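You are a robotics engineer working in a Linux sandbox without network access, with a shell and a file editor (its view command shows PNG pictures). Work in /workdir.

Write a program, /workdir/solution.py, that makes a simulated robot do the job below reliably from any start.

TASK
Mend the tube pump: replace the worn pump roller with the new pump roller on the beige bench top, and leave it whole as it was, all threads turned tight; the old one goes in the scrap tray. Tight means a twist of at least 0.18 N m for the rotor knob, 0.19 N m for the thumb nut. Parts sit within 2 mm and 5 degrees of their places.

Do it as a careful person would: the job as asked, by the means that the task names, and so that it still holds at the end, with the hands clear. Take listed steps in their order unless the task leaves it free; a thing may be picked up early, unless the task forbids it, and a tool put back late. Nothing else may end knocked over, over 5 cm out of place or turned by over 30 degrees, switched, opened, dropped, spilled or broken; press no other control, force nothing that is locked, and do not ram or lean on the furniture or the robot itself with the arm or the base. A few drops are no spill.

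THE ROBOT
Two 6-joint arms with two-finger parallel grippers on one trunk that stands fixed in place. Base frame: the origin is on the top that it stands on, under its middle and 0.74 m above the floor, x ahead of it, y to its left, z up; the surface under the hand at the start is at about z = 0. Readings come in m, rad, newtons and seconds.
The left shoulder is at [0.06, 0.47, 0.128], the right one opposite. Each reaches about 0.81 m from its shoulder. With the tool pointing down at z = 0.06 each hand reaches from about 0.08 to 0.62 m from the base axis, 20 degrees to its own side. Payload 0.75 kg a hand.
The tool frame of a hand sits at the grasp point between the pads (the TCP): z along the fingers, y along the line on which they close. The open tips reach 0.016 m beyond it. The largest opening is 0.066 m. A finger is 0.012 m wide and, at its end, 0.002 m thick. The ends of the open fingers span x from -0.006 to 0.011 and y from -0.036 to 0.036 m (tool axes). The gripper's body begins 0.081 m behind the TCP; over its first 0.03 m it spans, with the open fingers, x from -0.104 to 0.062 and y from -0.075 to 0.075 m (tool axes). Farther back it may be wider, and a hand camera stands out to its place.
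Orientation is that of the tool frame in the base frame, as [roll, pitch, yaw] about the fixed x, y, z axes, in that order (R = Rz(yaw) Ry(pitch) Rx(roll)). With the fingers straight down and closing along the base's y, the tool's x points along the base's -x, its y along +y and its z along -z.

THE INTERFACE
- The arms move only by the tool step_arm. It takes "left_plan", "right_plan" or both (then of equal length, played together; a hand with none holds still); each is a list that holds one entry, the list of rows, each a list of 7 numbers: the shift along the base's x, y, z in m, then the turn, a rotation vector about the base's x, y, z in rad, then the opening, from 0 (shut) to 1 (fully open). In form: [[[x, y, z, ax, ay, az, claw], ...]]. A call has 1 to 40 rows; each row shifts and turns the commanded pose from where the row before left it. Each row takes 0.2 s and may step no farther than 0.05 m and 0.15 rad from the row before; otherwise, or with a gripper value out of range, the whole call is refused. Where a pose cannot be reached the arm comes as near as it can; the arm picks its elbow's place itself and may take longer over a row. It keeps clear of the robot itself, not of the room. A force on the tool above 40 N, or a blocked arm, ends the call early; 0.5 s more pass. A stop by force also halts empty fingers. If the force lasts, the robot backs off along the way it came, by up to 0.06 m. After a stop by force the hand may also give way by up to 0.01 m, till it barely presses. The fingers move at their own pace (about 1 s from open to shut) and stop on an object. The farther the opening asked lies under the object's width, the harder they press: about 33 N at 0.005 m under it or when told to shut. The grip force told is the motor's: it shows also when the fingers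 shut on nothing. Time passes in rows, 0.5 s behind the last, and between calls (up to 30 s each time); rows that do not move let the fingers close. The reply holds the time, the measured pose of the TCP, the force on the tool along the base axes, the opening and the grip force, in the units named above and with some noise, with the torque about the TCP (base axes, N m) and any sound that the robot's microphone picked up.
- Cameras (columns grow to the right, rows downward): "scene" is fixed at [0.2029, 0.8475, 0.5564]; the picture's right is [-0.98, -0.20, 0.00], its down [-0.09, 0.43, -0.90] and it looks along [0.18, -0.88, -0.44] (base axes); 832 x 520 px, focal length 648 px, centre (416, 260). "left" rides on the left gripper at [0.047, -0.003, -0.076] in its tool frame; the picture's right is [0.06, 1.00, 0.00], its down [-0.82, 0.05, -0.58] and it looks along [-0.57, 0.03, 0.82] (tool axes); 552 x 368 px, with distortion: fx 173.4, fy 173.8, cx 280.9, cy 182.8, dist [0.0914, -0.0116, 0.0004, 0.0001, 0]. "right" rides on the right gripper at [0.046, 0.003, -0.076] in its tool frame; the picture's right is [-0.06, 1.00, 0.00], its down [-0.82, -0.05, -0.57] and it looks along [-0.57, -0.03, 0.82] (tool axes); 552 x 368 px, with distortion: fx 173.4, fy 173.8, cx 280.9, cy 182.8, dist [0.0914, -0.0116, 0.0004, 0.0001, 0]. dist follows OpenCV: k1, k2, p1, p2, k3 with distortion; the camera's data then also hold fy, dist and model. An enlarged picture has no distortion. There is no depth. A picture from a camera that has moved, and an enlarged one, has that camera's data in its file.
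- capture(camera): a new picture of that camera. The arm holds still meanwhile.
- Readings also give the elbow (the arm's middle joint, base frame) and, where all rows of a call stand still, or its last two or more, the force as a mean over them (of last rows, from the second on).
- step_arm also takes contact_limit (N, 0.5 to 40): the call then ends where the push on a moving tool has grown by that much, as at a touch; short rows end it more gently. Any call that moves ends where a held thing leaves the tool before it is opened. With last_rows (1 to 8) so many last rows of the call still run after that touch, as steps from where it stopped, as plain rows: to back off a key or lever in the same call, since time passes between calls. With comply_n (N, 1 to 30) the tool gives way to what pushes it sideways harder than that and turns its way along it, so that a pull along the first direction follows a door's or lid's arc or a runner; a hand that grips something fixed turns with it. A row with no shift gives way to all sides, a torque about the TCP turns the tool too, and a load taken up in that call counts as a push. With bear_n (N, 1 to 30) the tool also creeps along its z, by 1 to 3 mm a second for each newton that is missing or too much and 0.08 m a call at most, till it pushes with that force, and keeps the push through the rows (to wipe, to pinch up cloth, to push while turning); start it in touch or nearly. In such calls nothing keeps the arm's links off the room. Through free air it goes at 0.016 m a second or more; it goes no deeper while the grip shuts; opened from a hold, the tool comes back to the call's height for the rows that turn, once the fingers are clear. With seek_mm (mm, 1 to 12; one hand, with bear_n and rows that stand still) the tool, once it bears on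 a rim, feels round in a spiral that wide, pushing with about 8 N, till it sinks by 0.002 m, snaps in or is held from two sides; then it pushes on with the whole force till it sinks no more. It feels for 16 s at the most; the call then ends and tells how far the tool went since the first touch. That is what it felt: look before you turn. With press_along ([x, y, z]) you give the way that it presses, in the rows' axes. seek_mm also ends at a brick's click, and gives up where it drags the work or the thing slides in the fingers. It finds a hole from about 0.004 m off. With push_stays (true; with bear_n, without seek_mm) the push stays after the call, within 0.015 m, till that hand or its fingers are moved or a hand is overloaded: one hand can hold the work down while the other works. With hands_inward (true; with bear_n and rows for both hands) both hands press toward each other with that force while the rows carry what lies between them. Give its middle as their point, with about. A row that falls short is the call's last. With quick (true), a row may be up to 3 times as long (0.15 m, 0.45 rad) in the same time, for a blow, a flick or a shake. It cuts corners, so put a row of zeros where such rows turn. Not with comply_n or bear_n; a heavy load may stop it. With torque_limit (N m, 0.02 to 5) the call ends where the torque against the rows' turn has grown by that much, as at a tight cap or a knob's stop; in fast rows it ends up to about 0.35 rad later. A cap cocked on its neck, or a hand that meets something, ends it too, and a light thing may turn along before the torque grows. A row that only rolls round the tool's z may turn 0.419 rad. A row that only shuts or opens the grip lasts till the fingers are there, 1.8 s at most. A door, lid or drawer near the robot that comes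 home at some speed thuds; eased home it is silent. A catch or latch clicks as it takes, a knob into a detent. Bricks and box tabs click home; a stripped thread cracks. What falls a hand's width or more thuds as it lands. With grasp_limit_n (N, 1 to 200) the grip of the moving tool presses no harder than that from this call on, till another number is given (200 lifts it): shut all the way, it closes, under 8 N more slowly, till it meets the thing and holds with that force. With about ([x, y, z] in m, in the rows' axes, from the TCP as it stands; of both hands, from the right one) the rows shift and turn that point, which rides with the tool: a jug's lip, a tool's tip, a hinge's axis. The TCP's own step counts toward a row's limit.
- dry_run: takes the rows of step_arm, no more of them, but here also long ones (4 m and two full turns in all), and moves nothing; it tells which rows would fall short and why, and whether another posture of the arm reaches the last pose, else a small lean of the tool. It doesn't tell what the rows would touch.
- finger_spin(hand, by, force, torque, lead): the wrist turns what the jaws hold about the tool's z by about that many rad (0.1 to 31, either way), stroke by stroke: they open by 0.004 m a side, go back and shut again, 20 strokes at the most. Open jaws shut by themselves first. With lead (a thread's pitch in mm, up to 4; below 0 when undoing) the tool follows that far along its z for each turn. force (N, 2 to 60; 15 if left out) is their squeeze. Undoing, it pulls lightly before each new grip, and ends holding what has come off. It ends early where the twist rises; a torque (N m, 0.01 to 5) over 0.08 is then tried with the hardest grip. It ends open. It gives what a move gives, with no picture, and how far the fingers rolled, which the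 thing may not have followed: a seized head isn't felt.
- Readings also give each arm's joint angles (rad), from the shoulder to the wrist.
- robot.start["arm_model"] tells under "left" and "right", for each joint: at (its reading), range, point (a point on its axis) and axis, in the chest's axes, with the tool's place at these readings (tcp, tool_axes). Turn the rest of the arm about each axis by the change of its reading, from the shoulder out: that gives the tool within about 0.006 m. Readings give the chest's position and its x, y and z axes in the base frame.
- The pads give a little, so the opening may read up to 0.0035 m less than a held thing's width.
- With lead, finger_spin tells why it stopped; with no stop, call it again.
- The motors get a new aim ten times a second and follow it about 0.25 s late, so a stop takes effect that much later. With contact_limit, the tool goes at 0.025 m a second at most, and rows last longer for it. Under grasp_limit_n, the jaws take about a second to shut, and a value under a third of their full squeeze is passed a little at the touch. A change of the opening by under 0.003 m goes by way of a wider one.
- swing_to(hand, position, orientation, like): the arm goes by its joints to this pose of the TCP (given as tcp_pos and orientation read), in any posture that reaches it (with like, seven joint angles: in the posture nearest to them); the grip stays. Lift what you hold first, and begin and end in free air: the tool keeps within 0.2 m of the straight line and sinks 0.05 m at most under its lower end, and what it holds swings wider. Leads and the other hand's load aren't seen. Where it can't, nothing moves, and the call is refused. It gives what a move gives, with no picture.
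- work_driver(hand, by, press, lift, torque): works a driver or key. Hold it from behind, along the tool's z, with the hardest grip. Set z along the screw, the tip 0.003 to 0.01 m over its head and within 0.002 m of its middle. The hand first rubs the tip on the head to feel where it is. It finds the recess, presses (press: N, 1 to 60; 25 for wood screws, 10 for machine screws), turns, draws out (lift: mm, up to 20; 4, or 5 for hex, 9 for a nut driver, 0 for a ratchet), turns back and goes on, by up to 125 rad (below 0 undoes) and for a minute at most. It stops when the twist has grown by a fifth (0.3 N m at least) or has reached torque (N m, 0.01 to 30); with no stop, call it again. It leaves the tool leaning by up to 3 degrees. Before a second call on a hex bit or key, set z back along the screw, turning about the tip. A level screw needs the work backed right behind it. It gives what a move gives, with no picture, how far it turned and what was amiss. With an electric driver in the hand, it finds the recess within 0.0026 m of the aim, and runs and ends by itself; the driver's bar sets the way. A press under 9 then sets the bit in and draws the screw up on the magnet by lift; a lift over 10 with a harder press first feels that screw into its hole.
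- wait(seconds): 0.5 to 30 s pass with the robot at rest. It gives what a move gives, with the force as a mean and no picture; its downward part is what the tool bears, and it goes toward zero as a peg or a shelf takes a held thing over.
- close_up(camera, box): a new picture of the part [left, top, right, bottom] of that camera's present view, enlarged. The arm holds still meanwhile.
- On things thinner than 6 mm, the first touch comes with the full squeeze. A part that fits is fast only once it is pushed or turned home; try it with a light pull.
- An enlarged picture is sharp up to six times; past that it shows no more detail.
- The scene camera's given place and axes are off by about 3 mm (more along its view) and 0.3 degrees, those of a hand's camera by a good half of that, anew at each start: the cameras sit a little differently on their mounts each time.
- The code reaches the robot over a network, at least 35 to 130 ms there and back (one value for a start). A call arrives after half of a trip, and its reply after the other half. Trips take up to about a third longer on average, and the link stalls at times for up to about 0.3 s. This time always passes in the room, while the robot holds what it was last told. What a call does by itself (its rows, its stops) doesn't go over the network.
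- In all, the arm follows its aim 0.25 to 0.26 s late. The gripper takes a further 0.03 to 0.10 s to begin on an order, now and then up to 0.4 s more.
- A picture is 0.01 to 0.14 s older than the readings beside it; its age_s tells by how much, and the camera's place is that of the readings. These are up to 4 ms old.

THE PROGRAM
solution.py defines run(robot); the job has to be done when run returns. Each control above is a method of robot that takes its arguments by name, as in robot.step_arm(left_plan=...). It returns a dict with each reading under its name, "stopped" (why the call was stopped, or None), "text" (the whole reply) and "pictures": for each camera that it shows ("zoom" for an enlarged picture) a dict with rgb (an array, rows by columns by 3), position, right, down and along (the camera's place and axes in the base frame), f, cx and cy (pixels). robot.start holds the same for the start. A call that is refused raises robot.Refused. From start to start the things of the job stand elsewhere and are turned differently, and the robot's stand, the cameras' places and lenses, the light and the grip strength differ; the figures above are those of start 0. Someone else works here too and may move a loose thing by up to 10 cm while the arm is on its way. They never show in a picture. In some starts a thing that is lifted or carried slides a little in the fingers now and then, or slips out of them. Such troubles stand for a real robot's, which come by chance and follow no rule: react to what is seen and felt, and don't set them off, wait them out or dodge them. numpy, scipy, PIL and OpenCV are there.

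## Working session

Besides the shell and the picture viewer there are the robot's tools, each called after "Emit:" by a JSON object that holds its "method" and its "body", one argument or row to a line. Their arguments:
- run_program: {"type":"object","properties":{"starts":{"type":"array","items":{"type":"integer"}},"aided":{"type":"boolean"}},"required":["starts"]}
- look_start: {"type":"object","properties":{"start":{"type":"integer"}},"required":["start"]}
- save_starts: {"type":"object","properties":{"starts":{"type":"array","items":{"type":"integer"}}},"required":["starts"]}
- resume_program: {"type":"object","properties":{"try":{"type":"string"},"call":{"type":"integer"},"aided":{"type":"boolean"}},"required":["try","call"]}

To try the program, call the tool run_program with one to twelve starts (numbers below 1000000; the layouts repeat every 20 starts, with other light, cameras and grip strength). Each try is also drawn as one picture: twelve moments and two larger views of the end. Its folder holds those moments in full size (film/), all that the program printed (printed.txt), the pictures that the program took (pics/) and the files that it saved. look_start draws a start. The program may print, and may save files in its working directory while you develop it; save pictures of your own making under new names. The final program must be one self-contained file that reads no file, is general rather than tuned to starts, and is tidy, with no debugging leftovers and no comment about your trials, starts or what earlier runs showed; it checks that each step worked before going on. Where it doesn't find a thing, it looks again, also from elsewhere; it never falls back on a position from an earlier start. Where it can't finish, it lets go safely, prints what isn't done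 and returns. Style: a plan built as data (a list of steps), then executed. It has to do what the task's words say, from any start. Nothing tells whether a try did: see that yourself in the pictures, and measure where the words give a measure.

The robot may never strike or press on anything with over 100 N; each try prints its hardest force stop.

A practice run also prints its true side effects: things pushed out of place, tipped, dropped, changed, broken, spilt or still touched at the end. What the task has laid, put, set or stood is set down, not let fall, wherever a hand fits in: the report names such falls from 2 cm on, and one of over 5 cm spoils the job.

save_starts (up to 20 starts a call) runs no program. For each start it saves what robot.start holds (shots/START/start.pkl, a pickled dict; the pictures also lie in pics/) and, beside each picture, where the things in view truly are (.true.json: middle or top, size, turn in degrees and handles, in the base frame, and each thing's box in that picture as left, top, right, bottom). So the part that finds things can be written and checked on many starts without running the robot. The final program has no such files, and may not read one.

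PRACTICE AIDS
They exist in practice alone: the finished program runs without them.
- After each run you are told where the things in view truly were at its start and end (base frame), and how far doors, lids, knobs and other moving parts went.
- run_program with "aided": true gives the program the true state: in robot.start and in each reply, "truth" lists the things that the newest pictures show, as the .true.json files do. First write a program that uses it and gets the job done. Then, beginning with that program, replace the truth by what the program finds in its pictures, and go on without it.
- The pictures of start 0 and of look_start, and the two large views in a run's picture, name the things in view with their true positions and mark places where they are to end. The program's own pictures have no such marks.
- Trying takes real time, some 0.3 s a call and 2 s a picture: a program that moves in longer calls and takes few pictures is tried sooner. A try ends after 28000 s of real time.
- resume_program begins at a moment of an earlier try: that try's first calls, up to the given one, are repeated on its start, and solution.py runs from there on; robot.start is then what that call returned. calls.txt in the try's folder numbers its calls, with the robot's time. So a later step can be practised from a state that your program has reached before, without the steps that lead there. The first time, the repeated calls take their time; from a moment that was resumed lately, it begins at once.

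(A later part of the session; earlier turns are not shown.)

Emit:
{"method": "run_program", "body": {
  "starts": [260,261,262,263,264,265,267,268,269,272,274,277],
  "aided": true
}}

```text
start 260: the program ran to its end; ended at 1539 s after 1068 calls; force stops 0; side effects: none; picture: runs/032_start260/film.png
truly, at the start (base frame, m): pump roller middle [0.416, -0.091, 0.011], turned 25.0 degrees; pump roller middle [0.329, 0.034, 0.087], turned -90.0 degrees; rotor disc middle [0.32, 0.05, 0.105], turned -90.0 degrees; pump guard middle [0.32, 0.05, 0.124], turned -90.0 degrees; rotor knob middle [0.32, 0.05, 0.122], turned -90.0 degrees; thumb nut middle [0.32, 0.1, 0.134], turned -90.0 degrees; thumb nut middle [0.32, 0.0, 0.134], turned -90.0 degrees; worn pump roller middle [0.302, 0.05, 0.087], turned -90.0 degrees; pump scrap top [0.279, -0.145, 0.004], turned -84.0 degrees; pump drive middle [0.32, 0.05, 0.06], turned -90.0 degrees; scrap tray middle [0.279, -0.145, 0.014], turned -84.0 degrees; leaflet middle [0.529, 0.193, 0.133], turned -99.0 degrees; pinion middle [0.28, -0.41, 0.011], turned -88.0 degrees; clamp finger middle [0.4, -0.45, 0.018], turned -96.0 degrees
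truly, at the end (base frame, m): pump roller middle [0.301, 0.051, 0.087], turned -50.0 degrees; pump roller middle [0.329, 0.035, 0.087], turned -90.0 degrees; rotor disc middle [0.32, 0.051, 0.105], turned 30.0 degrees; pump guard middle [0.32, 0.051, 0.124], turned -89.0 degrees; rotor knob middle [0.32, 0.051, 0.122], turned 29.0 degrees; thumb nut middle [0.319, 0.101, 0.134], turned 78.0 degrees; thumb nut middle [0.32, 0.001, 0.134], turned 1.0 degrees; worn pump roller middle [0.28, -0.145, 0.015], turned -116.0 degrees; pump scrap top [0.279, -0.145, 0.004], turned -84.0 degrees; pinion middle [0.28, -0.41, 0.011], turned -88.0 degrees; scrap tray middle [0.279, -0.145, 0.014], turned -84.0 degrees; clamp finger middle [0.4, -0.45, 0.018], turned -96.0 degrees; pump drive middle [0.32, 0.051, 0.06], turned -89.0 degrees
calls | 1068 | t | 1539 | Trouble: the left nut does not stand where it was set down | Trouble: staged drop of the new roller | Trouble: staged drop of the disc | Trouble: staged drop of the knob | The pump is mended.

start 261: the program ran to its end; ended at 1827 s after 829 calls; force stops 0; side effects: none; picture: runs/032_start261/film.png
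truly, at the start (base frame, m): pump roller middle [0.237, 0.035, 0.011], turned -130.0 degrees; pump roller middle [0.379, -0.016, 0.087], turned -90.0 degrees; rotor disc middle [0.37, 0.0, 0.105], turned -90.0 degrees; pump guard middle [0.37, 0.0, 0.124], turned -90.0 degrees; rotor knob middle [0.37, 0.0, 0.122], turned -90.0 degrees; thumb nut middle [0.37, 0.05, 0.134], turned -90.0 degrees; thumb nut middle [0.37, -0.05, 0.134], turned -90.0 degrees; worn pump roller middle [0.351, 0.0, 0.087], turned -90.0 degrees; pump scrap top [0.314, -0.197, 0.004], turned -128.0 degrees; pump drive middle [0.37, 0.0, 0.06], turned -90.0 degrees; scrap tray middle [0.314, -0.197, 0.014], turned -128.0 degrees; leaflet middle [0.568, 0.123, 0.133], turned -95.0 degrees
truly, at the end (base frame, m): pump roller middle [0.237, 0.035, 0.011], turned -130.0 degrees; pump roller middle [0.379, -0.016, 0.087], turned -90.0 degrees; pump roller middle [0.379, 0.016, 0.087], turned -90.0 degrees; rotor disc middle [0.325, -0.193, 0.011], turned 13.0 degrees; pump guard middle [0.508, -0.224, 0.017], turned -121.0 degrees; rotor knob middle [0.147, -0.094, 0.01], turned -112.0 degrees; thumb nut middle [0.325, 0.145, 0.022], turned -128.0 degrees; thumb nut middle [0.236, -0.093, 0.022], turned -120.0 degrees; worn pump roller middle [0.357, -0.016, 0.085], turned -97.0 degrees; pump scrap top [0.314, -0.197, 0.004], turned -128.0 degrees; scrap tray middle [0.314, -0.197, 0.014], turned -128.0 degrees
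calls | 829 | t | 1827 | Trouble: staged drop of the disc | Trouble: the disc is not between the fingers | Trouble: staged drop of the worn roller | Trouble: the left hand is held up | Trouble: the right hand is held up | Trouble: the left hand is held up | Trouble: the right hand is held up | Not done: scrap worn roller; put on new roller; put on disc;

start 262: the program ran to its end; ended at 1798 s after 949 calls; force stops 0; side effects: none; picture: runs/032_start262/film.png
truly, at the start (base frame, m): pump roller middle [0.235, 0.22, 0.011], turned 25.0 degrees; pump roller middle [0.279, 0.016, 0.087], turned -90.0 degrees; rotor disc middle [0.27, 0.0, 0.105], turned -90.0 degrees; pump guard middle [0.27, 0.0, 0.124], turned -90.0 degrees; rotor knob middle [0.27, 0.0, 0.122], turned -90.0 degrees; thumb nut middle [0.27, 0.05, 0.134], turned -90.0 degrees; thumb nut middle [0.27, -0.05, 0.134], turned -90.0 degrees; worn pump roller middle [0.251, 0.0, 0.087], turned -90.0 degrees; pump scrap top [0.383, -0.194, 0.004], turned -59.0 degrees; pump drive middle [0.27, 0.0, 0.06], turned -90.0 degrees; leaflet middle [0.492, 0.118, 0.133], turned -86.0 degrees; scrap tray middle [0.383, -0.194, 0.014], turned -59.0 degrees
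truly, at the end (base frame, m): pump roller middle [0.252, 0.0, 0.087], turned 31.0 degrees; pump roller middle [0.279, -0.016, 0.087], turned -90.0 degrees; pump roller middle [0.279, 0.016, 0.087], turned -90.0 degrees; rotor disc middle [0.27, 0.0, 0.105], turned 30.0 degrees; pump guard middle [0.109, -0.208, 0.017], turned 11.0 degrees; rotor knob middle [0.143, 0.443, 0.014], turned 135.0 degrees; thumb nut middle [0.267, 0.17, 0.011], turned 113.0 degrees; thumb nut middle [0.261, -0.163, 0.011], turned 112.0 degrees; worn pump roller middle [0.386, -0.194, 0.015], turned -61.0 degrees; pump scrap top [0.383, -0.194, 0.004], turned -59.0 degrees; pinion middle [0.23, -0.46, 0.011], turned -88.0 degrees; clamp finger middle [0.35, -0.5, 0.018], turned -96.0 degrees; scrap tray middle [0.383, -0.194, 0.014], turned -59.0 degrees
calls | 949 | t | 1798 | Trouble: staged drop of the new roller | Trouble: the right arm stopped: stopped in row 6 (right hand | Trouble: staged drop of the disc | Trouble: staged drop of the knob | Trouble: the right arm stopped: stopped in row 7 (right hand | Trouble: the knob was not found within reach | Trouble: the knob was not found within reach | Trouble: the knob was not found within reach | Not done: put on knob; tighten knob; put on guard; put on le

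start 263: the program ran to its end; ended at 1682 s after 1114 calls; force stops 0; side effects: none; picture: runs/032_start263/film.png
truly, at the start (base frame, m): pump roller middle [0.116, 0.02, 0.011], turned 171.0 degrees; pump roller middle [0.329, 0.034, 0.087], turned -90.0 degrees; pump roller middle [0.329, 0.066, 0.087], turned -90.0 degrees; rotor disc middle [0.32, 0.05, 0.105], turned -90.0 degrees; pump guard middle [0.32, 0.05, 0.124], turned -90.0 degrees; rotor knob middle [0.32, 0.05, 0.122], turned -90.0 degrees; thumb nut middle [0.32, 0.1, 0.134], turned -90.0 degrees; thumb nut middle [0.32, 0.0, 0.134], turned -90.0 degrees; worn pump roller middle [0.302, 0.05, 0.087], turned -90.0 degrees; pump scrap top [0.47, -0.157, 0.004], turned -75.0 degrees; pump drive middle [0.32, 0.05, 0.06], turned -90.0 degrees; leaflet middle [0.527, 0.187, 0.133], turned -83.0 degrees; scrap tray middle [0.47, -0.157, 0.014], turned -75.0 degrees; pinion middle [0.28, -0.41, 0.011], turned -88.0 degrees
truly, at the end (base frame, m): pump roller middle [0.31, 0.072, 0.087], turned 136.0 degrees; pump roller middle [0.342, 0.068, 0.087], turned -67.0 degrees; pump roller middle [0.329, 0.097, 0.087], turned -67.0 degrees; rotor disc middle [0.327, 0.079, 0.105], turned 173.0 degrees; pump guard middle [0.327, 0.078, 0.124], turned -67.0 degrees; rotor knob middle [0.327, 0.079, 0.122], turned 6.0 degrees; thumb nut middle [0.308, 0.125, 0.134], turned 47.0 degrees; thumb nut middle [0.346, 0.033, 0.134], turned 61.0 degrees; worn pump roller middle [0.472, -0.151, 0.015], turned -77.0 degrees; pinion middle [0.28, -0.41, 0.011], turned -88.0 degrees; clamp finger middle [0.4, -0.45, 0.018], turned -96.0 degrees; pump drive middle [0.327, 0.079, 0.06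], turned -67.0 degrees
calls | 1114 | t | 1682 | Trouble: staged drop of the guard | Trouble: staged drop of the knob | Trouble: the left arm stopped: stopped in row 12 (left hand) | Trouble: staged drop of the disc | The pump is mended.

start 264: the program ran to its end; ended at 1576 s after 1044 calls; force stops 0; side effects: none; picture: runs/032_start264/film.png
truly, at the start (base frame, m): pump roller middle [0.123, 0.098, 0.011], turned 138.0 degrees; pump roller middle [0.329, 0.016, 0.087], turned -90.0 degrees; rotor disc middle [0.32, 0.0, 0.105], turned -90.0 degrees; pump guard middle [0.32, 0.0, 0.124], turned -90.0 degrees; rotor knob middle [0.32, 0.0, 0.122], turned -90.0 degrees; thumb nut middle [0.32, 0.05, 0.134], turned -90.0 degrees; thumb nut middle [0.32, -0.05, 0.134], turned -90.0 degrees; worn pump roller middle [0.301, 0.0, 0.087], turned -90.0 degrees; pump scrap top [0.243, -0.187, 0.004], turned -71.0 degrees; pump drive middle [0.32, 0.0, 0.06], turned -90.0 degrees; scrap tray middle [0.243, -0.187, 0.014], turned -71.0 degrees; leaflet middle [0.517, 0.004, 0.133], turned -90.0 degrees; pinion middle [0.28, -0.46, 0.011], turned -88.0 degrees; clamp finger middle [0.4, -0.5, 0.018], turned -96.0 degrees
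truly, at the end (base frame, m): pump roller middle [0.305, -0.001, 0.087], turned 178.0 degrees; pump roller middle [0.332, -0.018, 0.087], turned -93.0 degrees; pump roller middle [0.333, 0.013, 0.087], turned -93.0 degrees; rotor disc middle [0.323, -0.002, 0.105], turned 27.0 degrees; pump guard middle [0.323, -0.003, 0.124], turned -93.0 degrees; rotor knob middle [0.323, -0.002, 0.122], turned -18.0 degrees; thumb nut middle [0.326, 0.048, 0.134], turned 62.0 degrees; thumb nut middle [0.321, -0.052, 0.134], turned 12.0 degrees; worn pump roller middle [0.241, -0.184, 0.015], turned 111.0 degrees; pump scrap top [0.243, -0.187, 0.004], turned -71.0 degrees; pinion middle [0.28, -0.46, 0.011], turned -88.0 degrees; scrap tray middle [0.243, -0.187, 0.014], turned -71.0 degrees; clamp finger middle [0.4, -0.5, 0.018], turned -96.0 degrees
calls | 1044 | t | 1576 | Trouble: staged drop of the disc | Trouble: staged drop of the worn roller | Trouble: the left arm stopped: stopped in row 1 (left hand): | The pump is mended.

start 265: the program ran to its end; ended at 1908 s after 1219 calls; force stops 0; side effects: none; picture: runs/032_start265/film.png
truly, at the start (base frame, m): pump roller middle [0.285, 0.039, 0.011], turned 176.0 degrees; pump roller middle [0.209, 0.097, 0.087], turned -135.0 degrees; rotor disc middle [0.191, 0.092, 0.105], turned -135.0 degrees; pump guard middle [0.191, 0.092, 0.124], turned -135.0 degrees; rotor knob middle [0.191, 0.092, 0.122], turned -135.0 degrees; thumb nut middle [0.226, 0.127, 0.134], turned -135.0 degrees; thumb nut middle [0.156, 0.057, 0.134], turned -135.0 degrees; worn pump roller middle [0.178, 0.105, 0.087], turned -135.0 degrees; pump scrap top [0.026, -0.132, 0.004], turned -143.0 degrees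; pump drive middle [0.191, 0.092, 0.06], turned -135.0 degrees; leaflet middle [0.43, -0.011, 0.133], turned -133.0 degrees; leaflet middle [0.577, -0.294, 0.133], turned 45.0 degrees; clamp finger middle [0.581, -0.595, 0.018], turned 45.0 degrees
truly, at the end (base frame, m): pump roller middle [0.177, 0.106, 0.087], turned -178.0 degrees; pump roller middle [0.186, 0.075, 0.087], turned -134.0 degrees; pump roller middle [0.208, 0.098, 0.087], turned -134.0 degrees; rotor disc middle [0.19, 0.093, 0.105], turned -134.0 degrees; pump guard middle [0.19, 0.093, 0.124], turned -134.0 degrees; rotor knob middle [0.19, 0.093, 0.122], turned -56.0 degrees; thumb nut middle [0.225, 0.129, 0.134], turned -116.0 degrees; thumb nut middle [0.155, 0.058, 0.134], turned -52.0 degrees; worn pump roller middle [0.026, -0.13, 0.015], turned -130.0 degrees; pump scrap top [0.026, -0.132, 0.004], turned -143.0 degrees; pump drive middle [0.19, 0.093, 0.06], turned -134.0 degrees; scrap tray middle [0.026, -0.132, 0.014], turned -143.0 degrees; clamp finger middle [-0.106, -0.318, 0.018], turned -141.0 degrees
calls | 1219 | t | 1908 | Trouble: staged drop of the new roller | Trouble: the left arm stopped: stopped in row 2 (left hand): | Trouble: staged drop of the disc | Trouble: staged drop of the knob | Trouble: the left hand is held up | The pump is mended.

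start 267: the program ran to its end; ended at 1318 s after 692 calls; force stops 0; side effects: none; picture: runs/032_start267/film.png
truly, at the start (base frame, m): pump roller middle [0.328, -0.094, 0.011], turned 26.0 degrees; pump roller middle [0.329, 0.034, 0.087], turned -90.0 degrees; pump roller middle [0.329, 0.066, 0.087], turned -90.0 degrees; rotor disc middle [0.32, 0.05, 0.105], turned -90.0 degrees; pump guard middle [0.32, 0.05, 0.124], turned -90.0 degrees; rotor knob middle [0.32, 0.05, 0.122], turned -90.0 degrees; thumb nut middle [0.32, 0.1, 0.134], turned -90.0 degrees; thumb nut middle [0.32, 0.0, 0.134], turned -90.0 degrees; worn pump roller middle [0.302, 0.05, 0.087], turned -90.0 degrees; pump scrap top [0.364, -0.204, 0.004], turned -108.0 degrees; pump drive middle [0.32, 0.05, 0.06], turned -90.0 degrees; scrap tray middle [0.364, -0.204, 0.014], turned -108.0 degrees; leaflet middle [0.552, 0.183, 0.133], turned -86.0 degrees; pinion middle [0.28, -0.41, 0.011], turned -88.0 degrees
truly, at the end (base frame, m): pump roller middle [0.328, -0.094, 0.011], turned 26.0 degrees; pump roller middle [0.331, 0.036, 0.087], turned -89.0 degrees; pump roller middle [0.33, 0.067, 0.087], turned -89.0 degrees; rotor disc middle [0.214, 0.066, 0.007], turned -104.0 degrees; pump guard middle [0.317, 0.257, 0.017], turned -137.0 degrees; rotor knob middle [0.197, 0.169, 0.01], turned -129.0 degrees; thumb nut middle [0.158, 0.04, 0.011], turned 65.0 degrees; thumb nut middle [0.244, -0.094, 0.022], turned -124.0 degrees; worn pump roller middle [0.309, 0.041, 0.087], turned 134.0 degrees; pump scrap top [0.364, -0.204, 0.004], turned -108.0 degrees; pinion middle [0.28, -0.41, 0.011], turned -88.0 degrees; clamp finger middle [0.4,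 -0.45, 0.018], turned -96.0 degrees; scrap tray middle [0.364, -0.204, 0.014], turned -108.0 degrees; pump drive middle [0.321, 0.051, 0.06], turned -89.0 degrees
calls | 692 | t | 1318 | Trouble: staged drop of the disc | Trouble: staged drop of the worn roller | Trouble: the worn roller is not between the fingers | Trouble: the worn roller is not between the fingers | Trouble: the worn roller is not between the fingers | Trouble: the worn roller is not between the fingers | Not done: scrap worn roller; put on new roller; put on disc;

start 268: the program ran to its end; ended at 1938 s after 1004 calls; force stops 0; side effects: none; picture: runs/032_start268/film.png
truly, at the start (base frame, m): pump roller middle [0.279, 0.242, 0.011], turned 77.0 degrees; pump roller middle [0.279, 0.016, 0.087], turned -90.0 degrees; rotor disc middle [0.27, 0.0, 0.105], turned -90.0 degrees; pump guard middle [0.27, 0.0, 0.124], turned -90.0 degrees; rotor knob middle [0.27, 0.0, 0.122], turned -90.0 degrees; thumb nut middle [0.27, 0.05, 0.134], turned -90.0 degrees; thumb nut middle [0.27, -0.05, 0.134], turned -90.0 degrees; worn pump roller middle [0.251, 0.0, 0.087], turned -90.0 degrees; pump scrap top [0.355, -0.248, 0.004], turned -87.0 degrees; pump drive middle [0.27, 0.0, 0.06], turned -90.0 degrees; leaflet middle [0.477, 0.07, 0.133], turned -93.0 degrees; scrap tray middle [0.355, -0.248, 0.014], turned -87.0 degrees
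truly, at the end (base frame, m): pump roller middle [0.252, 0.0, 0.087], turned 140.0 degrees; pump roller middle [0.279, -0.016, 0.087], turned -90.0 degrees; pump roller middle [0.279, 0.016, 0.087], turned -90.0 degrees; rotor disc middle [0.31, 0.158, 0.007], turned -166.0 degrees; pump guard middle [0.123, 0.195, 0.017], turned 171.0 degrees; rotor knob middle [0.14, 0.079, 0.01], turned -175.0 degrees; thumb nut middle [0.266, 0.149, 0.022], turned -128.0 degrees; thumb nut middle [0.253, -0.142, 0.022], turned -136.0 degrees; worn pump roller middle [0.361, -0.246, 0.015], turned 105.0 degrees; pump scrap top [0.355, -0.248, 0.004], turned -87.0 degrees; pinion middle [0.23, -0.46, 0.011], turned -88.0 degrees; scrap tray middle [0.355, -0.248, 0.014], turned -87.0 degrees; clamp finger middle [0.35, -0.5, 0.018], turned -96.0 degrees
calls | 1004 | t | 1938 | Trouble: staged drop of the disc | Trouble: staged drop of the worn roller | Trouble: the right arm stopped: stopped in row 2 (right hand | Trouble: the right arm stopped: stopped in row 2 (right hand | Trouble: staged drop of the new roller | Trouble: the disc is not where it was | Trouble: the disc is not where it was | Trouble: the disc is not where it was | Trouble: the disc is not where it was | Trouble: the disc is not where it was

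start 269: the program ran to its end; ended at 1815 s after 1143 calls; force stops 0; side effects: none; picture: runs/032_start269/film.png
truly, at the start (base frame, m): pump roller middle [0.213, 0.203, 0.011], turned -107.0 degrees; pump roller middle [0.329, 0.034, 0.087], turned -90.0 degrees; rotor disc middle [0.32, 0.05, 0.105], turned -90.0 degrees; pump guard middle [0.32, 0.05, 0.124], turned -90.0 degrees; rotor knob middle [0.32, 0.05, 0.122], turned -90.0 degrees; thumb nut middle [0.32, 0.1, 0.134], turned -90.0 degrees; thumb nut middle [0.32, 0.0, 0.134], turned -90.0 degrees; worn pump roller middle [0.302, 0.05, 0.087], turned -90.0 degrees; pump scrap top [0.462, -0.148, 0.004], turned -100.0 degrees; pump drive middle [0.32, 0.05, 0.06], turned -90.0 degrees; leaflet middle [0.549, 0.153, 0.133], turned -93.0 degrees; scrap tray middle [0.462, -0.148, 0.014], turned -100.0 degrees; pinion middle [0.28, -0.41, 0.011], turned -88.0 degrees
truly, at the end (base frame, m): pump roller middle [0.302, 0.049, 0.087], turned 3.0 degrees; pump roller middle [0.33, 0.034, 0.087], turned -90.0 degrees; rotor disc middle [0.32, 0.05, 0.105], turned -90.0 degrees; pump guard middle [0.32, 0.05, 0.124], turned -90.0 degrees; rotor knob middle [0.32, 0.05, 0.122], turned 134.0 degrees; thumb nut middle [0.32, 0.1, 0.134], turned 125.0 degrees; thumb nut middle [0.321, 0.0, 0.134], turned -12.0 degrees; worn pump roller middle [0.462, -0.149, 0.015], turned -98.0 degrees; pump scrap top [0.462, -0.147, 0.004], turned -100.0 degrees; pinion middle [0.28, -0.41, 0.011], turned -88.0 degrees; clamp finger middle [0.4, -0.45, 0.018], turned -96.0 degrees; pump drive middle [0.32, 0.05, 0.06], turned -90.0 degrees
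calls | 1143 | t | 1815 | Trouble: staged drop of the new roller | Trouble: the disc is not where it was | Trouble: staged drop of the disc | Trouble: staged drop of the knob | The pump is mended.

start 272: the program ran to its end; ended at 1623 s after 1054 calls; force stops 0; side effects: none; picture: runs/032_start272/film.png
truly, at the start (base frame, m): pump roller middle [0.156, 0.159, 0.011], turned -167.0 degrees; pump roller middle [0.279, 0.034, 0.087], turned -90.0 degrees; rotor disc middle [0.27, 0.05, 0.105], turned -90.0 degrees; pump guard middle [0.27, 0.05, 0.124], turned -90.0 degrees; rotor knob middle [0.27, 0.05, 0.122], turned -90.0 degrees; thumb nut middle [0.27, 0.1, 0.134], turned -90.0 degrees; thumb nut middle [0.27, 0.0, 0.134], turned -90.0 degrees; worn pump roller middle [0.252, 0.05, 0.087], turned -90.0 degrees; pump scrap top [0.19, -0.139, 0.004], turned -53.0 degrees; pump drive middle [0.27, 0.05, 0.06], turned -90.0 degrees; leaflet middle [0.495, 0.19, 0.133], turned -85.0 degrees; scrap tray middle [0.19, -0.139, 0.014], turned -53.0 degrees; pinion middle [0.23, -0.41, 0.011], turned -88.0 degrees
truly, at the end (base frame, m): pump roller middle [0.252, 0.05, 0.087], turned -94.0 degrees; pump roller middle [0.28, 0.034, 0.087], turned -90.0 degrees; rotor disc middle [0.27, 0.05, 0.105], turned -91.0 degrees; pump guard middle [0.27, 0.05, 0.124], turned -90.0 degrees; rotor knob middle [0.27, 0.05, 0.122], turned 67.0 degrees; thumb nut middle [0.27, 0.1, 0.134], turned 62.0 degrees; thumb nut middle [0.27, 0.0, 0.134], turned 41.0 degrees; worn pump roller middle [0.191, -0.139, 0.015], turned -22.0 degrees; pump scrap top [0.19, -0.139, 0.004], turned -53.0 degrees; pinion middle [0.23, -0.41, 0.011],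 turned -88.0 degrees; clamp finger middle [0.35, -0.45, 0.018], turned -96.0 degrees; scrap tray middle [0.19, -0.139, 0.014], turned -53.0 degrees; pump drive middle [0.27, 0.05, 0.06], turned -90.0 degrees; leaflet middle [0.495, 0.19, 0.133], turned -85.0 degrees
calls | 1054 | t | 1623 | Trouble: staged drop of the right nut | Trouble: staged drop of the guard | Trouble: staged drop of the knob | The pump is mended.

start 274: the program ran to its end; ended at 1025 s after 584 calls; force stops 0; side effects: none; picture: runs/032_start274/film.png
truly, at the start (base frame, m): pump roller middle [0.317, 0.16, 0.011], turned 169.0 degrees; pump roller middle [0.329, 0.034, 0.087], turned -90.0 degrees; rotor disc middle [0.32, 0.05, 0.105], turned -90.0 degrees; pump guard middle [0.32, 0.05, 0.124], turned -90.0 degrees; rotor knob middle [0.32, 0.05, 0.122], turned -90.0 degrees; thumb nut middle [0.32, 0.1, 0.134], turned -90.0 degrees; thumb nut middle [0.32, 0.0, 0.134], turned -90.0 degrees; worn pump roller middle [0.302, 0.05, 0.087], turned -90.0 degrees; pump scrap top [0.327, -0.215, 0.004], turned -94.0 degrees; pump drive middle [0.32, 0.05, 0.06], turned -90.0 degrees; leaflet middle [0.514, 0.181, 0.133], turned -94.0 degrees; scrap tray middle [0.327, -0.215, 0.014], turned -94.0 degrees; pinion middle [0.28, -0.41, 0.011], turned -88.0 degrees
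truly, at the end (base frame, m): pump roller middle [0.304, 0.064, 0.085], turned -83.0 degrees; pump roller middle [0.329, 0.034, 0.087], turned -90.0 degrees; pump roller middle [0.33, 0.066, 0.087], turned -90.0 degrees; rotor disc middle [0.172, -0.019, 0.007], turned -162.0 degrees; pump guard middle [0.296, 0.325, 0.017], turned -113.0 degrees; rotor knob middle [0.148, 0.149, 0.01], turned -152.0 degrees; thumb nut middle [0.179, 0.069, 0.022], turned -155.0 degrees; thumb nut middle [0.229, 0.189, 0.022], turned -130.0 degrees; worn pump roller middle [0.33, -0.215, 0.015], turned -126.0 degrees; pump scrap top [0.327, -0.215, 0.004], turned -94.0 degrees; pinion middle [0.28, -0.41, 0.011], turned -88.0 degrees; scrap tray middle [0.327, -0.215, 0.014], turned -94.0 degrees; clamp finger middle [0.4, -0.449, 0.018], turned -96.0 degrees; pump drive middle [0.32, 0.05, 0.06], turned -90.0 degrees
calls | 584 | t | 1025 | Trouble: the new roller is not where it was | Trouble: staged drop of the new roller | Trouble: the new roller is not where it was | Trouble: the new roller is not between the fingers | Trouble: the new roller is not where it was | Not done: put on new roller; put on disc; put on knob; tight

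start 277: the program ran to its end; ended at 1964 s after 1164 calls; force stops 0; side effects: none; picture: runs/032_start277/film.png
truly, at the start (base frame, m): pump roller middle [0.322, 0.188, 0.011], turned -97.0 degrees; pump roller middle [0.329, 0.034, 0.087], turned -90.0 degrees; rotor disc middle [0.32, 0.05, 0.105], turned -90.0 degrees; pump guard middle [0.32, 0.05, 0.124], turned -90.0 degrees; rotor knob middle [0.32, 0.05, 0.122], turned -90.0 degrees; thumb nut middle [0.32, 0.1, 0.134], turned -90.0 degrees; thumb nut middle [0.32, 0.0, 0.134], turned -90.0 degrees; worn pump roller middle [0.302, 0.05, 0.087], turned -90.0 degrees; pump scrap top [0.365, -0.217, 0.004], turned -83.0 degrees; pump drive middle [0.32, 0.05, 0.06], turned -90.0 degrees; scrap tray middle [0.365, -0.217, 0.014], turned -83.0 degrees; leaflet middle [0.555, 0.081, 0.133], turned -87.0 degrees; pinion middle [0.28, -0.41, 0.011], turned -88.0 degrees
truly, at the end (base frame, m): pump roller middle [0.303, 0.051, 0.087], turned -90.0 degrees; pump roller middle [0.331, 0.036, 0.087], turned -89.0 degrees; pump roller middle [0.33, 0.068, 0.087], turned -89.0 degrees; rotor disc middle [0.321, 0.052, 0.105], turned 152.0 degrees; pump guard middle [0.321, 0.052, 0.124], turned -88.0 degrees; rotor knob middle [0.321, 0.052, 0.122], turned 91.0 degrees; thumb nut middle [0.32, 0.102, 0.134], turned -11.0 degrees; thumb nut middle [0.322, 0.002, 0.134], turned 26.0 degrees; worn pump roller middle [0.368, -0.213, 0.015], turned -113.0 degrees; pump scrap top [0.365, -0.217, 0.004], turned -83.0 degrees; pinion middle [0.28, -0.41, 0.011], turned -88.0 degrees; scrap tray middle [0.365, -0.217, 0.014], turned -83.0 degrees; clamp finger middle [0.4, -0.45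, 0.018], turned -96.0 degrees; pump drive middle [0.321, 0.052, 0.06], turned -89.0 degrees
calls | 1164 | t | 1964 | Trouble: staged drop of the guard | Trouble: the guard is not between the fingers | Trouble: the left arm stopped: stopped in row 10 (left hand) | Trouble: staged drop of the knob | Trouble: staged drop of the disc | The pump is mended.
```

```bash
cd /workdir; for s in 260 261 262 263 264 265 267 268 269 272 274 277; do echo "## $s"; grep "^DROP\|^LANDED\|^SEARCHED\|^Trouble\|tip_over" runs/032_start$s/trace.txt | cut -c1-170; done
```

```text
## 260
Trouble: the left nut does not stand where it was set down
DROP new roller coming at [60.1, 32.7, 179.0]
Trouble: staged drop of the new roller
LANDED new roller [([85.3, 41.8, 11.0], 0, 115), ([18.0, 3.4, 87.0], 0, -1), ([-14.0, 3.7, 87.0], 0, -1)] views 97
DROP disc coming at [-28.4, 14.5, 163.6]
Trouble: staged drop of the disc
LANDED disc [([-134.7, 66.3, 7.0], 0, 78)] views 136
DROP knob coming at [-70.2, -14.3, 161.6]
Trouble: staged drop of the knob
LANDED knob [([-95.2, -26.1, 10.0], 0, -37)] views 165
## 261
DROP disc leaving at [59.8, -54.9, 166.6]
Trouble: staged drop of the disc
LANDED disc [([192.1, -44.0, 11.0], 180, 102)] views 73
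SEARCHED disc views 85 False lost [60.0, -54.4, 6.5] 0.0
SEARCHED disc views 89 True astray [37.6, 103.2, 28.9] 64.0
Trouble: the disc is not between the fingers
DROP worn roller leaving at [35.9, -21.6, 159.2]
Trouble: staged drop of the worn roller
LANDED worn roller [([15.6, -8.2, 85.0], 90, -9)] views 124
SEARCHED disc views 136 False lost [191.3, -42.7, 10.6] 0.0
SEARCHED disc views 140 False lost [191.3, -42.7, 10.6] 0.0
SEARCHED disc views 144 False lost [191.3, -42.7, 10.6] 0.0
SEARCHED worn roller views 152 True astray [16.5, -12.8, 85.4] 92.2
Trouble: the left hand is held up
SEARCHED disc views 178 False lost [191.4, -41.9, 10.6] 0.0
SEARCHED disc views 182 False lost [191.4, -41.9, 10.6] 0.0
SEARCHED disc views 186 False lost [191.4, -41.9, 10.6] 0.0
SEARCHED worn roller views 194 True astray [16.2, -12.8, 85.2] 87.8
Trouble: the right hand is held up
SEARCHED worn roller views 222 True astray [16.8, -13.3, 86.6] 86.5
Trouble: the left hand is held up
SEARCHED worn roller views 250 True astray [16.4, -13.2, 85.8] 87.6
Trouble: the right hand is held up
## 262
DROP new roller coming at [-13.0, -12.9, 169.5]
Trouble: staged drop of the new roller
LANDED new roller [([-202.8, -22.2, 9.0], 90, 235), ([16.8, 3.8, 87.0], 0, -1), ([-15.2, 4.5, 87.0], 0, -1)] views 84
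Trouble: the right arm stopped: stopped in row 6 (right hand): the held thing left the tool; the commanded pose is now the measured one
DROP disc coming at [53.5, 7.0, 162.9]
Trouble: staged drop of the disc
LANDED disc [([230.8, 7.5, 7.0], 0, 110)] views 138
DROP knob coming at [32.4, -59.8, 166.4]
Trouble: staged drop of the knob
LANDED knob [([47.7, -89.7, 10.0], 0, 29)] views 166
Trouble: the right arm stopped: stopped in row 7 (right hand): the held thing left the tool; the commanded pose is now the measured one
SEARCHED knob views 200 False lost [8.8, 28.9, 10.0] 0.0
SEARCHED knob views 204 False lost [8.8, 28.9, 10.0] 0.0
SEARCHED knob views 208 False lost [8.8, 28.9, 10.0] 0.0
Trouble: the knob was not found within reach
SEARCHED knob views 232 False lost [0.7, -1.6, 122.1] 0.2
SEARCHED knob views 236 False lost [0.7, -1.6, 122.1] 0.2
SEARCHED knob views 240 False lost [0.7, -1.6, 122.1] 0.2
Trouble: the knob was not found within reach
SEARCHED knob views 263 False lost [0.7, -1.0, 121.8] 0.2
SEARCHED knob views 267 False lost [0.7, -1.0, 121.8] 0.2
SEARCHED knob views 271 False lost [0.7, -1.0, 121.8] 0.2
Trouble: the knob was not found within reach
## 263
DROP guard leaving at [-77.9, -5.3, 183.8]
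Trouble: staged drop of the guard
LANDED guard [([-62.0, -9.1, 105.0], 49, -9)] views 57
SEARCHED guard views 65 True astray [-58.7, -2.9, 105.2] 49.9
DROP knob leaving at [-21.8, -25.1, 164.7]
Trouble: staged drop of the knob
LANDED knob [([-2.4, -7.1, 128.0], 0, 121)] views 91
SEARCHED knob views 102 True seat [0.0, 0.0, 127.2] 0.0
Trouble: the left arm stopped: stopped in row 12 (left hand): the held thing left the tool; the commanded pose is now the measured one
DROP disc leaving at [-42.6, -46.7, 168.9]
Trouble: staged drop of the disc
LANDED disc [([-37.0, -30.3, 98.0], 20, -7)] views 139
SEARCHED disc views 151 True astray [-31.0, -26.6, 98.0] 18.6
## 264
DROP disc leaving at [15.7, -16.5, 152.4]
Trouble: staged drop of the disc
LANDED disc [([-41.4, 59.5, 73.0], 18, 0)] views 73
SEARCHED disc views 85 True astray [-36.1, 65.2, 73.2] 16.4
DROP worn roller leaving at [92.5, -48.9, 162.4]
Trouble: staged drop of the worn roller
LANDED worn roller [([148.0, 0.4, 11.0], 0, -14)] views 105
Trouble: the left arm stopped: stopped in row 1 (left hand): the held thing left the tool; the commanded pose is now the measured one
## 265
DROP new roller coming at [-20.0, 65.7, 169.6]
Trouble: staged drop of the new roller
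LANDED new roller [([-41.9, 76.1, 11.0], 0, 141), ([15.8, 9.2, 87.0], 0, 0), ([-16.0, 8.3, 87.0], 0, 0)] views 82
SEARCHED new roller views 94 True astray [-56.4, 55.2, 63.2] 67.1
Trouble: the left arm stopped: stopped in row 2 (left hand): the force on the tool changed by as much as was asked; the commanded pose now lies on the row's line, as far 
DROP disc coming at [-34.6, -60.5, 160.5]
Trouble: staged drop of the disc
LANDED disc [([-27.6, -219.8, 7.0], 0, 21)] views 143
DROP knob coming at [-27.9, 12.1, 166.8]
Trouble: staged drop of the knob
LANDED knob [([-51.6, 33.7, 83.0], 48, 66)] views 172
SEARCHED knob views 181 True astray [-49.2, 35.5, 81.1] 4.8
Trouble: the left hand is held up
## 267
DROP disc leaving at [-40.4, -70.3, 158.7]
Trouble: staged drop of the disc
LANDED disc [([-19.0, -101.5, 7.0], 180, -16)] views 73
DROP worn roller leaving at [38.5, -7.0, 163.7]
Trouble: staged drop of the worn roller
LANDED worn roller [([9.1, -6.9, 87.0], 180, 219)] views 93
SEARCHED worn roller views 106 True astray [10.5, -12.0, 87.2] 0.8
Trouble: the worn roller is not between the fingers
SEARCHED worn roller views 133 True astray [9.9, -12.5, 87.6] 1.4
Trouble: the worn roller is not between the fingers
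SEARCHED worn roller views 160 True astray [9.9, -12.5, 87.5] 1.4
Trouble: the worn roller is not between the fingers
SEARCHED worn roller views 187 True astray [9.9, -12.5, 87.5] 178.7
Trouble: the worn roller is not between the fingers
## 268
DROP disc leaving at [-79.4, 28.6, 163.1]
Trouble: staged drop of the disc
LANDED disc [([-154.9, 36.0, 7.0], 180, -76)] views 73
DROP worn roller leaving at [32.4, 0.4, 164.6]
Trouble: staged drop of the worn roller
LANDED worn roller [([18.4, -36.5, 81.0], 90, -65)] views 93
SEARCHED worn roller views 106 True astray [15.0, -32.4, 80.4] 90.2
Trouble: the right arm stopped: stopped in row 2 (right hand): the force on the tool changed by as much as was asked; the commanded pose now lies on the row's line, as fa
SEARCHED worn roller views 133 True astray [15.0, -32.5, 81.0] 87.0
Trouble: the right arm stopped: stopped in row 2 (right hand): the force on the tool changed by as much as was asked; the commanded pose now lies on the row's line, as fa
SEARCHED worn roller views 160 True astray [15.0, -32.4, 80.6] 90.2
DROP new roller coming at [-9.2, -10.8, 166.7]
Trouble: staged drop of the new roller
LANDED new roller [([33.6, -92.9, 11.0], 0, 214), ([19.0, 5.2, 87.0], 0, 0), ([-13.0, 5.3, 87.0], 0, 0)] views 192
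Trouble: the disc is not where it was
Trouble: the disc is not where it was
Trouble: the disc is not where it was
Trouble: the disc is not where it was
Trouble: the disc is not where it was
## 269
DROP new roller coming at [-23.1, -28.6, 169.0]
Trouble: staged drop of the new roller
LANDED new roller [([-55.3, -51.7, 83.0], 0, 52), ([10.7, 7.6, 87.0], 0, 2), ([-21.3, 6.5, 87.0], 0, 2)] views 84
SEARCHED new roller views 96 True astray [-51.9, -48.0, 82.9] 0.4
Trouble: the disc is not where it was
DROP disc coming at [-63.5, 32.3, 171.6]
Trouble: staged drop of the disc
LANDED disc [([-169.5, 40.8, 7.0], 0, 2)] views 144
DROP knob coming at [-7.1, -18.5, 165.8]
Trouble: staged drop of the knob
LANDED knob [([-27.8, -131.6, 10.0], 0, -61)] views 172
## 272
DROP right nut leaving at [18.5, -62.7, 198.1]
Trouble: staged drop of the right nut
LANDED right nut [([-149.7, -12.4, 22.0], 0, -45), ([70.6, -165.1, 11.0], 79, -77)] views 50
DROP guard leaving at [-48.9, 2.7, 182.8]
Trouble: staged drop of the guard
LANDED guard [([-28.5, 2.7, 144.0], 16, 3)] views 68
SEARCHED guard views 76 True astray [-26.7, 5.3, 143.1] 16.5
DROP knob leaving at [-58.2, 29.5, 164.1]
Trouble: staged drop of the knob
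LANDED knob [([-95.4, 49.6, 10.0], 180, -24)] views 103
## 274
Trouble: the new roller is not where it was
DROP new roller coming at [-0.9, -13.5, 170.2]
Trouble: staged drop of the new roller
LANDED new roller [([-11.2, -19.7, 85.0], 89, 6), ([19.2, 4.9, 87.0], 0, -1), ([-12.8, 6.3, 87.0], 0, -1)] views 103
Trouble: the new roller is not where it was
SEARCHED new roller views 134 True astray [501.2, 69.1, 31.2] 103.9
Trouble: the new roller is not between the fingers
Trouble: the new roller is not where it was
## 277
DROP guard leaving at [-11.4, -16.4, 183.9]
Trouble: staged drop of the guard
LANDED guard [([-11.5, 134.0, 42.0], 52, 4)] views 55
SEARCHED guard views 62 True astray [3.4, 102.3, 92.6] 56.2
Trouble: the guard is not between the fingers
SEARCHED guard views 85 True astray [-7.8, 134.9, 42.9] 53.5
Trouble: the left arm stopped: stopped in row 10 (left hand): the held thing left the tool; the commanded pose is now the measured one
SEARCHED guard views 109 True astray [8.4, 112.1, 33.7] 26.4
DROP knob leaving at [-44.6, -72.1, 162.3]
Trouble: staged drop of the knob
LANDED knob [([-30.1, -45.2, 99.0], 0, 117)] views 136
SEARCHED knob views 147 True astray [-29.7, -44.4, 98.9] 1.7
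DROP disc leaving at [-91.7, 34.3, 163.7]
Trouble: staged drop of the disc
LANDED disc [([-194.3, 7.1, 7.0], 180, 121)] views 168
[780-782 t1443] tip_over(left disc) [431.1, 358.3, 0.0] tilt [0.0, 0.0] yaw 0.0 F[1.0, 3.0, 8.0] gap 53.6
```

```bash
cd /workdir; f(){ grep -v "^      v[0-9]* fit_resting 0\.[0-3]" runs/032_start$1/trace.txt | grep -m1 -B$3 -A$4 "$2" | cut -c1-170; echo; }; f 260 "^Trouble" 12 22; f 269 "^Trouble: the disc" 22 2; f 274 "^Trouble" 14 2;  f 268 "^Trouble: the disc" 14 2
```

```text
[89-92 t147] comes_up(left) True F[-0.0, 0.0, -2.0] gap 23.6
[47-92 t147] unscrew(left left nut) [-0.3, 0.9, 38.6] tilt [0.6, -0.3] yaw 20.5 F[-0.0, 0.0, -2.0] gap 23.6
      v25 fit_held 0.87/77 moved [0.9, 0.8, 0.5] [0.5, -1.6, 0.0]
      v25 fit_held 0.89/78 moved [0.0, 0.0, 0.0] [-0.1, -0.0, -0.0]
[33-95 t150] pick(left nut) left
[95-95 t150] parking_spot(left left nut) [184.0, 72.0, 0.0] tilt [0.0, 0.0] yaw 105.2 F[-0.0, -0.0, -1.0] gap 23.3
      clutter 0
      v27 fit_held 0.82/70 moved [-0.1, -0.0, -0.1] [-0.2, 0.0, -0.0]
      v27 fit_held 0.80/69 moved [-0.0, -0.0, -0.0] [0.0, -0.0, 0.0]
[100-104 t162] lower(left left nut) 0.0004 F[-0.0, 2.0, 9.0] gap 23.3
[107-108 t166] sight(left left nut) False F[-0.0, -1.0, -2.0] gap 45.5
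[97-108 t166] set_down(left left nut) RAISED Trouble the left nut does not stand where it was set down F[-0.0, -1.0, -2.0] gap 45.5
Trouble: the left nut does not stand where it was set down
[108-110 t172] free_hands() 
===== look_round
      v29 calibrate_mount 0.93/89 moved [0.0, 0.0, 0.0] [0.0, -0.0, -0.0]
      v42 fit_resting 1.00/71 moved [-2.7, -0.2, 0.2] [0.0, 0.1, 45.2]
      v42 fit_resting 1.00/71 moved [-2.7, -0.2, 0.3] [0.0, 0.0, 15.5]
      v42 fit_resting 1.00/72 moved [-2.8, -0.1, 0.3] [-0.0, 0.0, -14.0]
      v42 fit_resting 0.97/70 moved [-2.8, -0.2, 0.1] [0.0, -0.0, -43.4]
[142-143 t227] sight(left left nut) True F[-1.0, 3.0, -2.0] gap 65.9
[140-143 t227] find(left nut) 
      v43 fit_resting 0.87/33 moved [2.1, 0.0, -0.1] [0.0, -0.0, -0.0]
[145-146 t234] sight(right new roller) True F[-1.0, -2.0, -2.0] gap 65.9
[143-146 t234] find(new roller) 
[110-146 t234] look_round() 
STATE look_round_ call 146
===== take_off left nut
STATE take_off_left_nut call 146
===== take_off right nut
[146-146 t234] best_grip(right nut) 0.4821 left [0.0, 0.0, 40.0] tilt [0.0, 0.0] yaw -90.0
      v44 fit_pump 0.73/279 moved [0.4, 1.2, 0.6] [0.1, -0.1, 0.0]
    turn left -5.69 True turns 0.90 twist -0.02 at [0.1, 0.2, 3.7] F[2.0, -4.0, 3.0] gap 24.3
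      v45 fit_pump 0.58/130 moved [-0.8, -0.1, -0.5] [-0.0, -0.1, -0.0]
    turn left -5.69 True turns 1.81 twist -0.05 at [0.6, 0.6, 1.9] F[2.0, -4.0, -4.0] gap 23.5

      v105 fit_held 0.52/45 moved [0.6, -1.9, 5.1] [-3.2, -0.9, 0.1]
      v105 fit_held 0.42/36 moved [0.6, -2.9, 8.0] [-4.4, -0.3, 0.1]
      v105 fit_held 0.53/46 moved [0.5, -0.7, 3.4] [-0.7, -1.6, -0.0]
      v105 fit_held 0.41/34 moved [0.5, -3.5, 10.8] [-6.4, 0.8, -0.0]
      v105 fit_held 0.55/48 moved [0.4, 0.7, 1.9] [0.8, -2.3, -0.1]
      v105 fit_held 0.62/52 moved [0.0, -0.0, 0.2] [0.2, 0.1, 0.0]
      v106 fit_pump 0.81/275 moved [-0.3, -0.2, -0.2] [0.0, -0.0, 0.1]
      v107 fit_held 0.88/75 moved [0.0, -0.1, 0.2] [-0.8, -0.2, 0.0]
      v107 fit_held 0.88/75 moved [-0.0, 0.0, -0.1] [-0.2, -0.1, 0.0]
[463-480 t749] lower(left new roller) 0.0009 F[1.0, 1.0, 6.0] gap 17.1
[461-480 t749] touch_down(left new roller) 0.0009 F[1.0, 1.0, 6.0] gap 17.1
[455-480 t749] insert(left new roller)  F[1.0, 1.0, 6.0] gap 17.1
      v108 fit_pump 0.83/294 moved [0.2, 0.1, 0.1] [-0.1, -0.0, 0.0]
      v108 is_home 0.97/62 moved [0.1, -0.1, 0.3] [-0.1, -0.1, 0.0]
[483-484 t753] is_home(left new roller) True F[-0.0, -1.0, -1.0] gap 29.3
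STATE put_on_new_roller call 484
===== put_on disc
[484-484 t753] best_grip(disc) 0.3815 left [0.0, 3.0, 21.0] tilt [0.0, 0.0] yaw -90.0
[484-484 t753] best_grip(disc) 0.3815 left [0.0, 3.0, 21.0] tilt [0.0, 0.0] yaw -90.0
      v109 fit_resting 0.53/72 moved [2.5, 1.9, 3.8] [0.1, 0.1, -0.3]
[486-487 t768] sight(left disc) False F[3.0, -3.0, 0.0] gap 42.1
[484-487 t768] pick(disc) RAISED Trouble the disc is not where it was
Trouble: the disc is not where it was
[487-489 t773] free_hands() 
===== look_round

[346-347 t510] sight(right worn roller) True F[0.0, 0.0, -2.0] gap 37.7
[335-347 t510] set_down(right worn roller)  F[0.0, 0.0, -2.0] gap 37.7
STATE scrap_worn_roller call 347
===== put_on new roller
[347-347 t510] best_grip(new roller) 1.2397 left [-0.0, 0.1, 27.4] tilt [0.0, -14.2] yaw 90.0
[347-347 t510] best_grip(new roller) 1.2397 left [-0.0, 0.1, 27.4] tilt [0.0, -14.2] yaw 90.0
      v66 fit_resting 1.00/84 moved [1.3, 1.3, 0.2] [0.0, 0.1, -0.0]
[349-350 t523] sight(left new roller) True F[-2.0, 2.0, 0.0] gap 37.9
      v67 fit_resting 0.59/30 moved [-5.3, -1.4, 0.2] [-0.0, -0.0, 26.8]
      v67 fit_resting 0.63/32 moved [-5.4, -1.5, 0.1] [0.0, -0.0, -2.8]
      v67 fit_resting 0.59/30 moved [-5.3, -1.4, 0.2] [-0.0, -0.0, 26.8]
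      v67 fit_resting 0.63/32 moved [-5.4, -1.5, 0.1] [0.0, -0.0, -2.8]
[351-352 t524] sight(left new roller) False F[0.0, -1.0, 1.0] gap 37.9
[347-352 t524] pick(new roller) RAISED Trouble the new roller is not where it was
Trouble: the new roller is not where it was
[352-354 t530] free_hands() 
===== look_round

      v204 fit_held 0.35/29 moved [0.0, -0.0, -0.0] [0.0, -0.0, 0.0]
[790-804 t1459] lower(right new roller) 0.0006 F[-0.0, -2.0, 7.0] gap 17.0
[785-804 t1459] touch_down(right new roller) 0.0006 F[-0.0, -2.0, 7.0] gap 17.0
[778-804 t1459] insert(right new roller)  F[-0.0, -2.0, 7.0] gap 17.0
      v205 fit_pump 0.75/265 moved [-0.0, -0.0, -0.0] [-0.1, 0.0, 0.0]
      v205 is_home 0.66/41 moved [-0.3, -0.4, 1.1] [-0.1, 0.0, -0.0]
[807-808 t1462] is_home(right new roller) True F[-0.0, 0.0, -0.0] gap 29.0
STATE put_on_new_roller call 808
===== put_on disc
[808-808 t1462] best_grip(disc) 5.4964 left [6.7, 1.8, -7.7] tilt [-41.2, -11.1] yaw 15.0
      v206 fit_resting 0.40/71 moved [-2.4, -4.2, 0.2] [0.1, -0.1, -2.7]
[811-812 t1492] sight(left disc) False F[1.0, -0.0, 2.0] gap 66.0
[808-812 t1492] pick(disc) RAISED Trouble the disc is not where it was
[808-812 t1492] stand_up(disc) RAISED Trouble the disc is not where it was
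Trouble: the disc is not where it was
[812-814 t1502] free_hands() 
===== look_round
```

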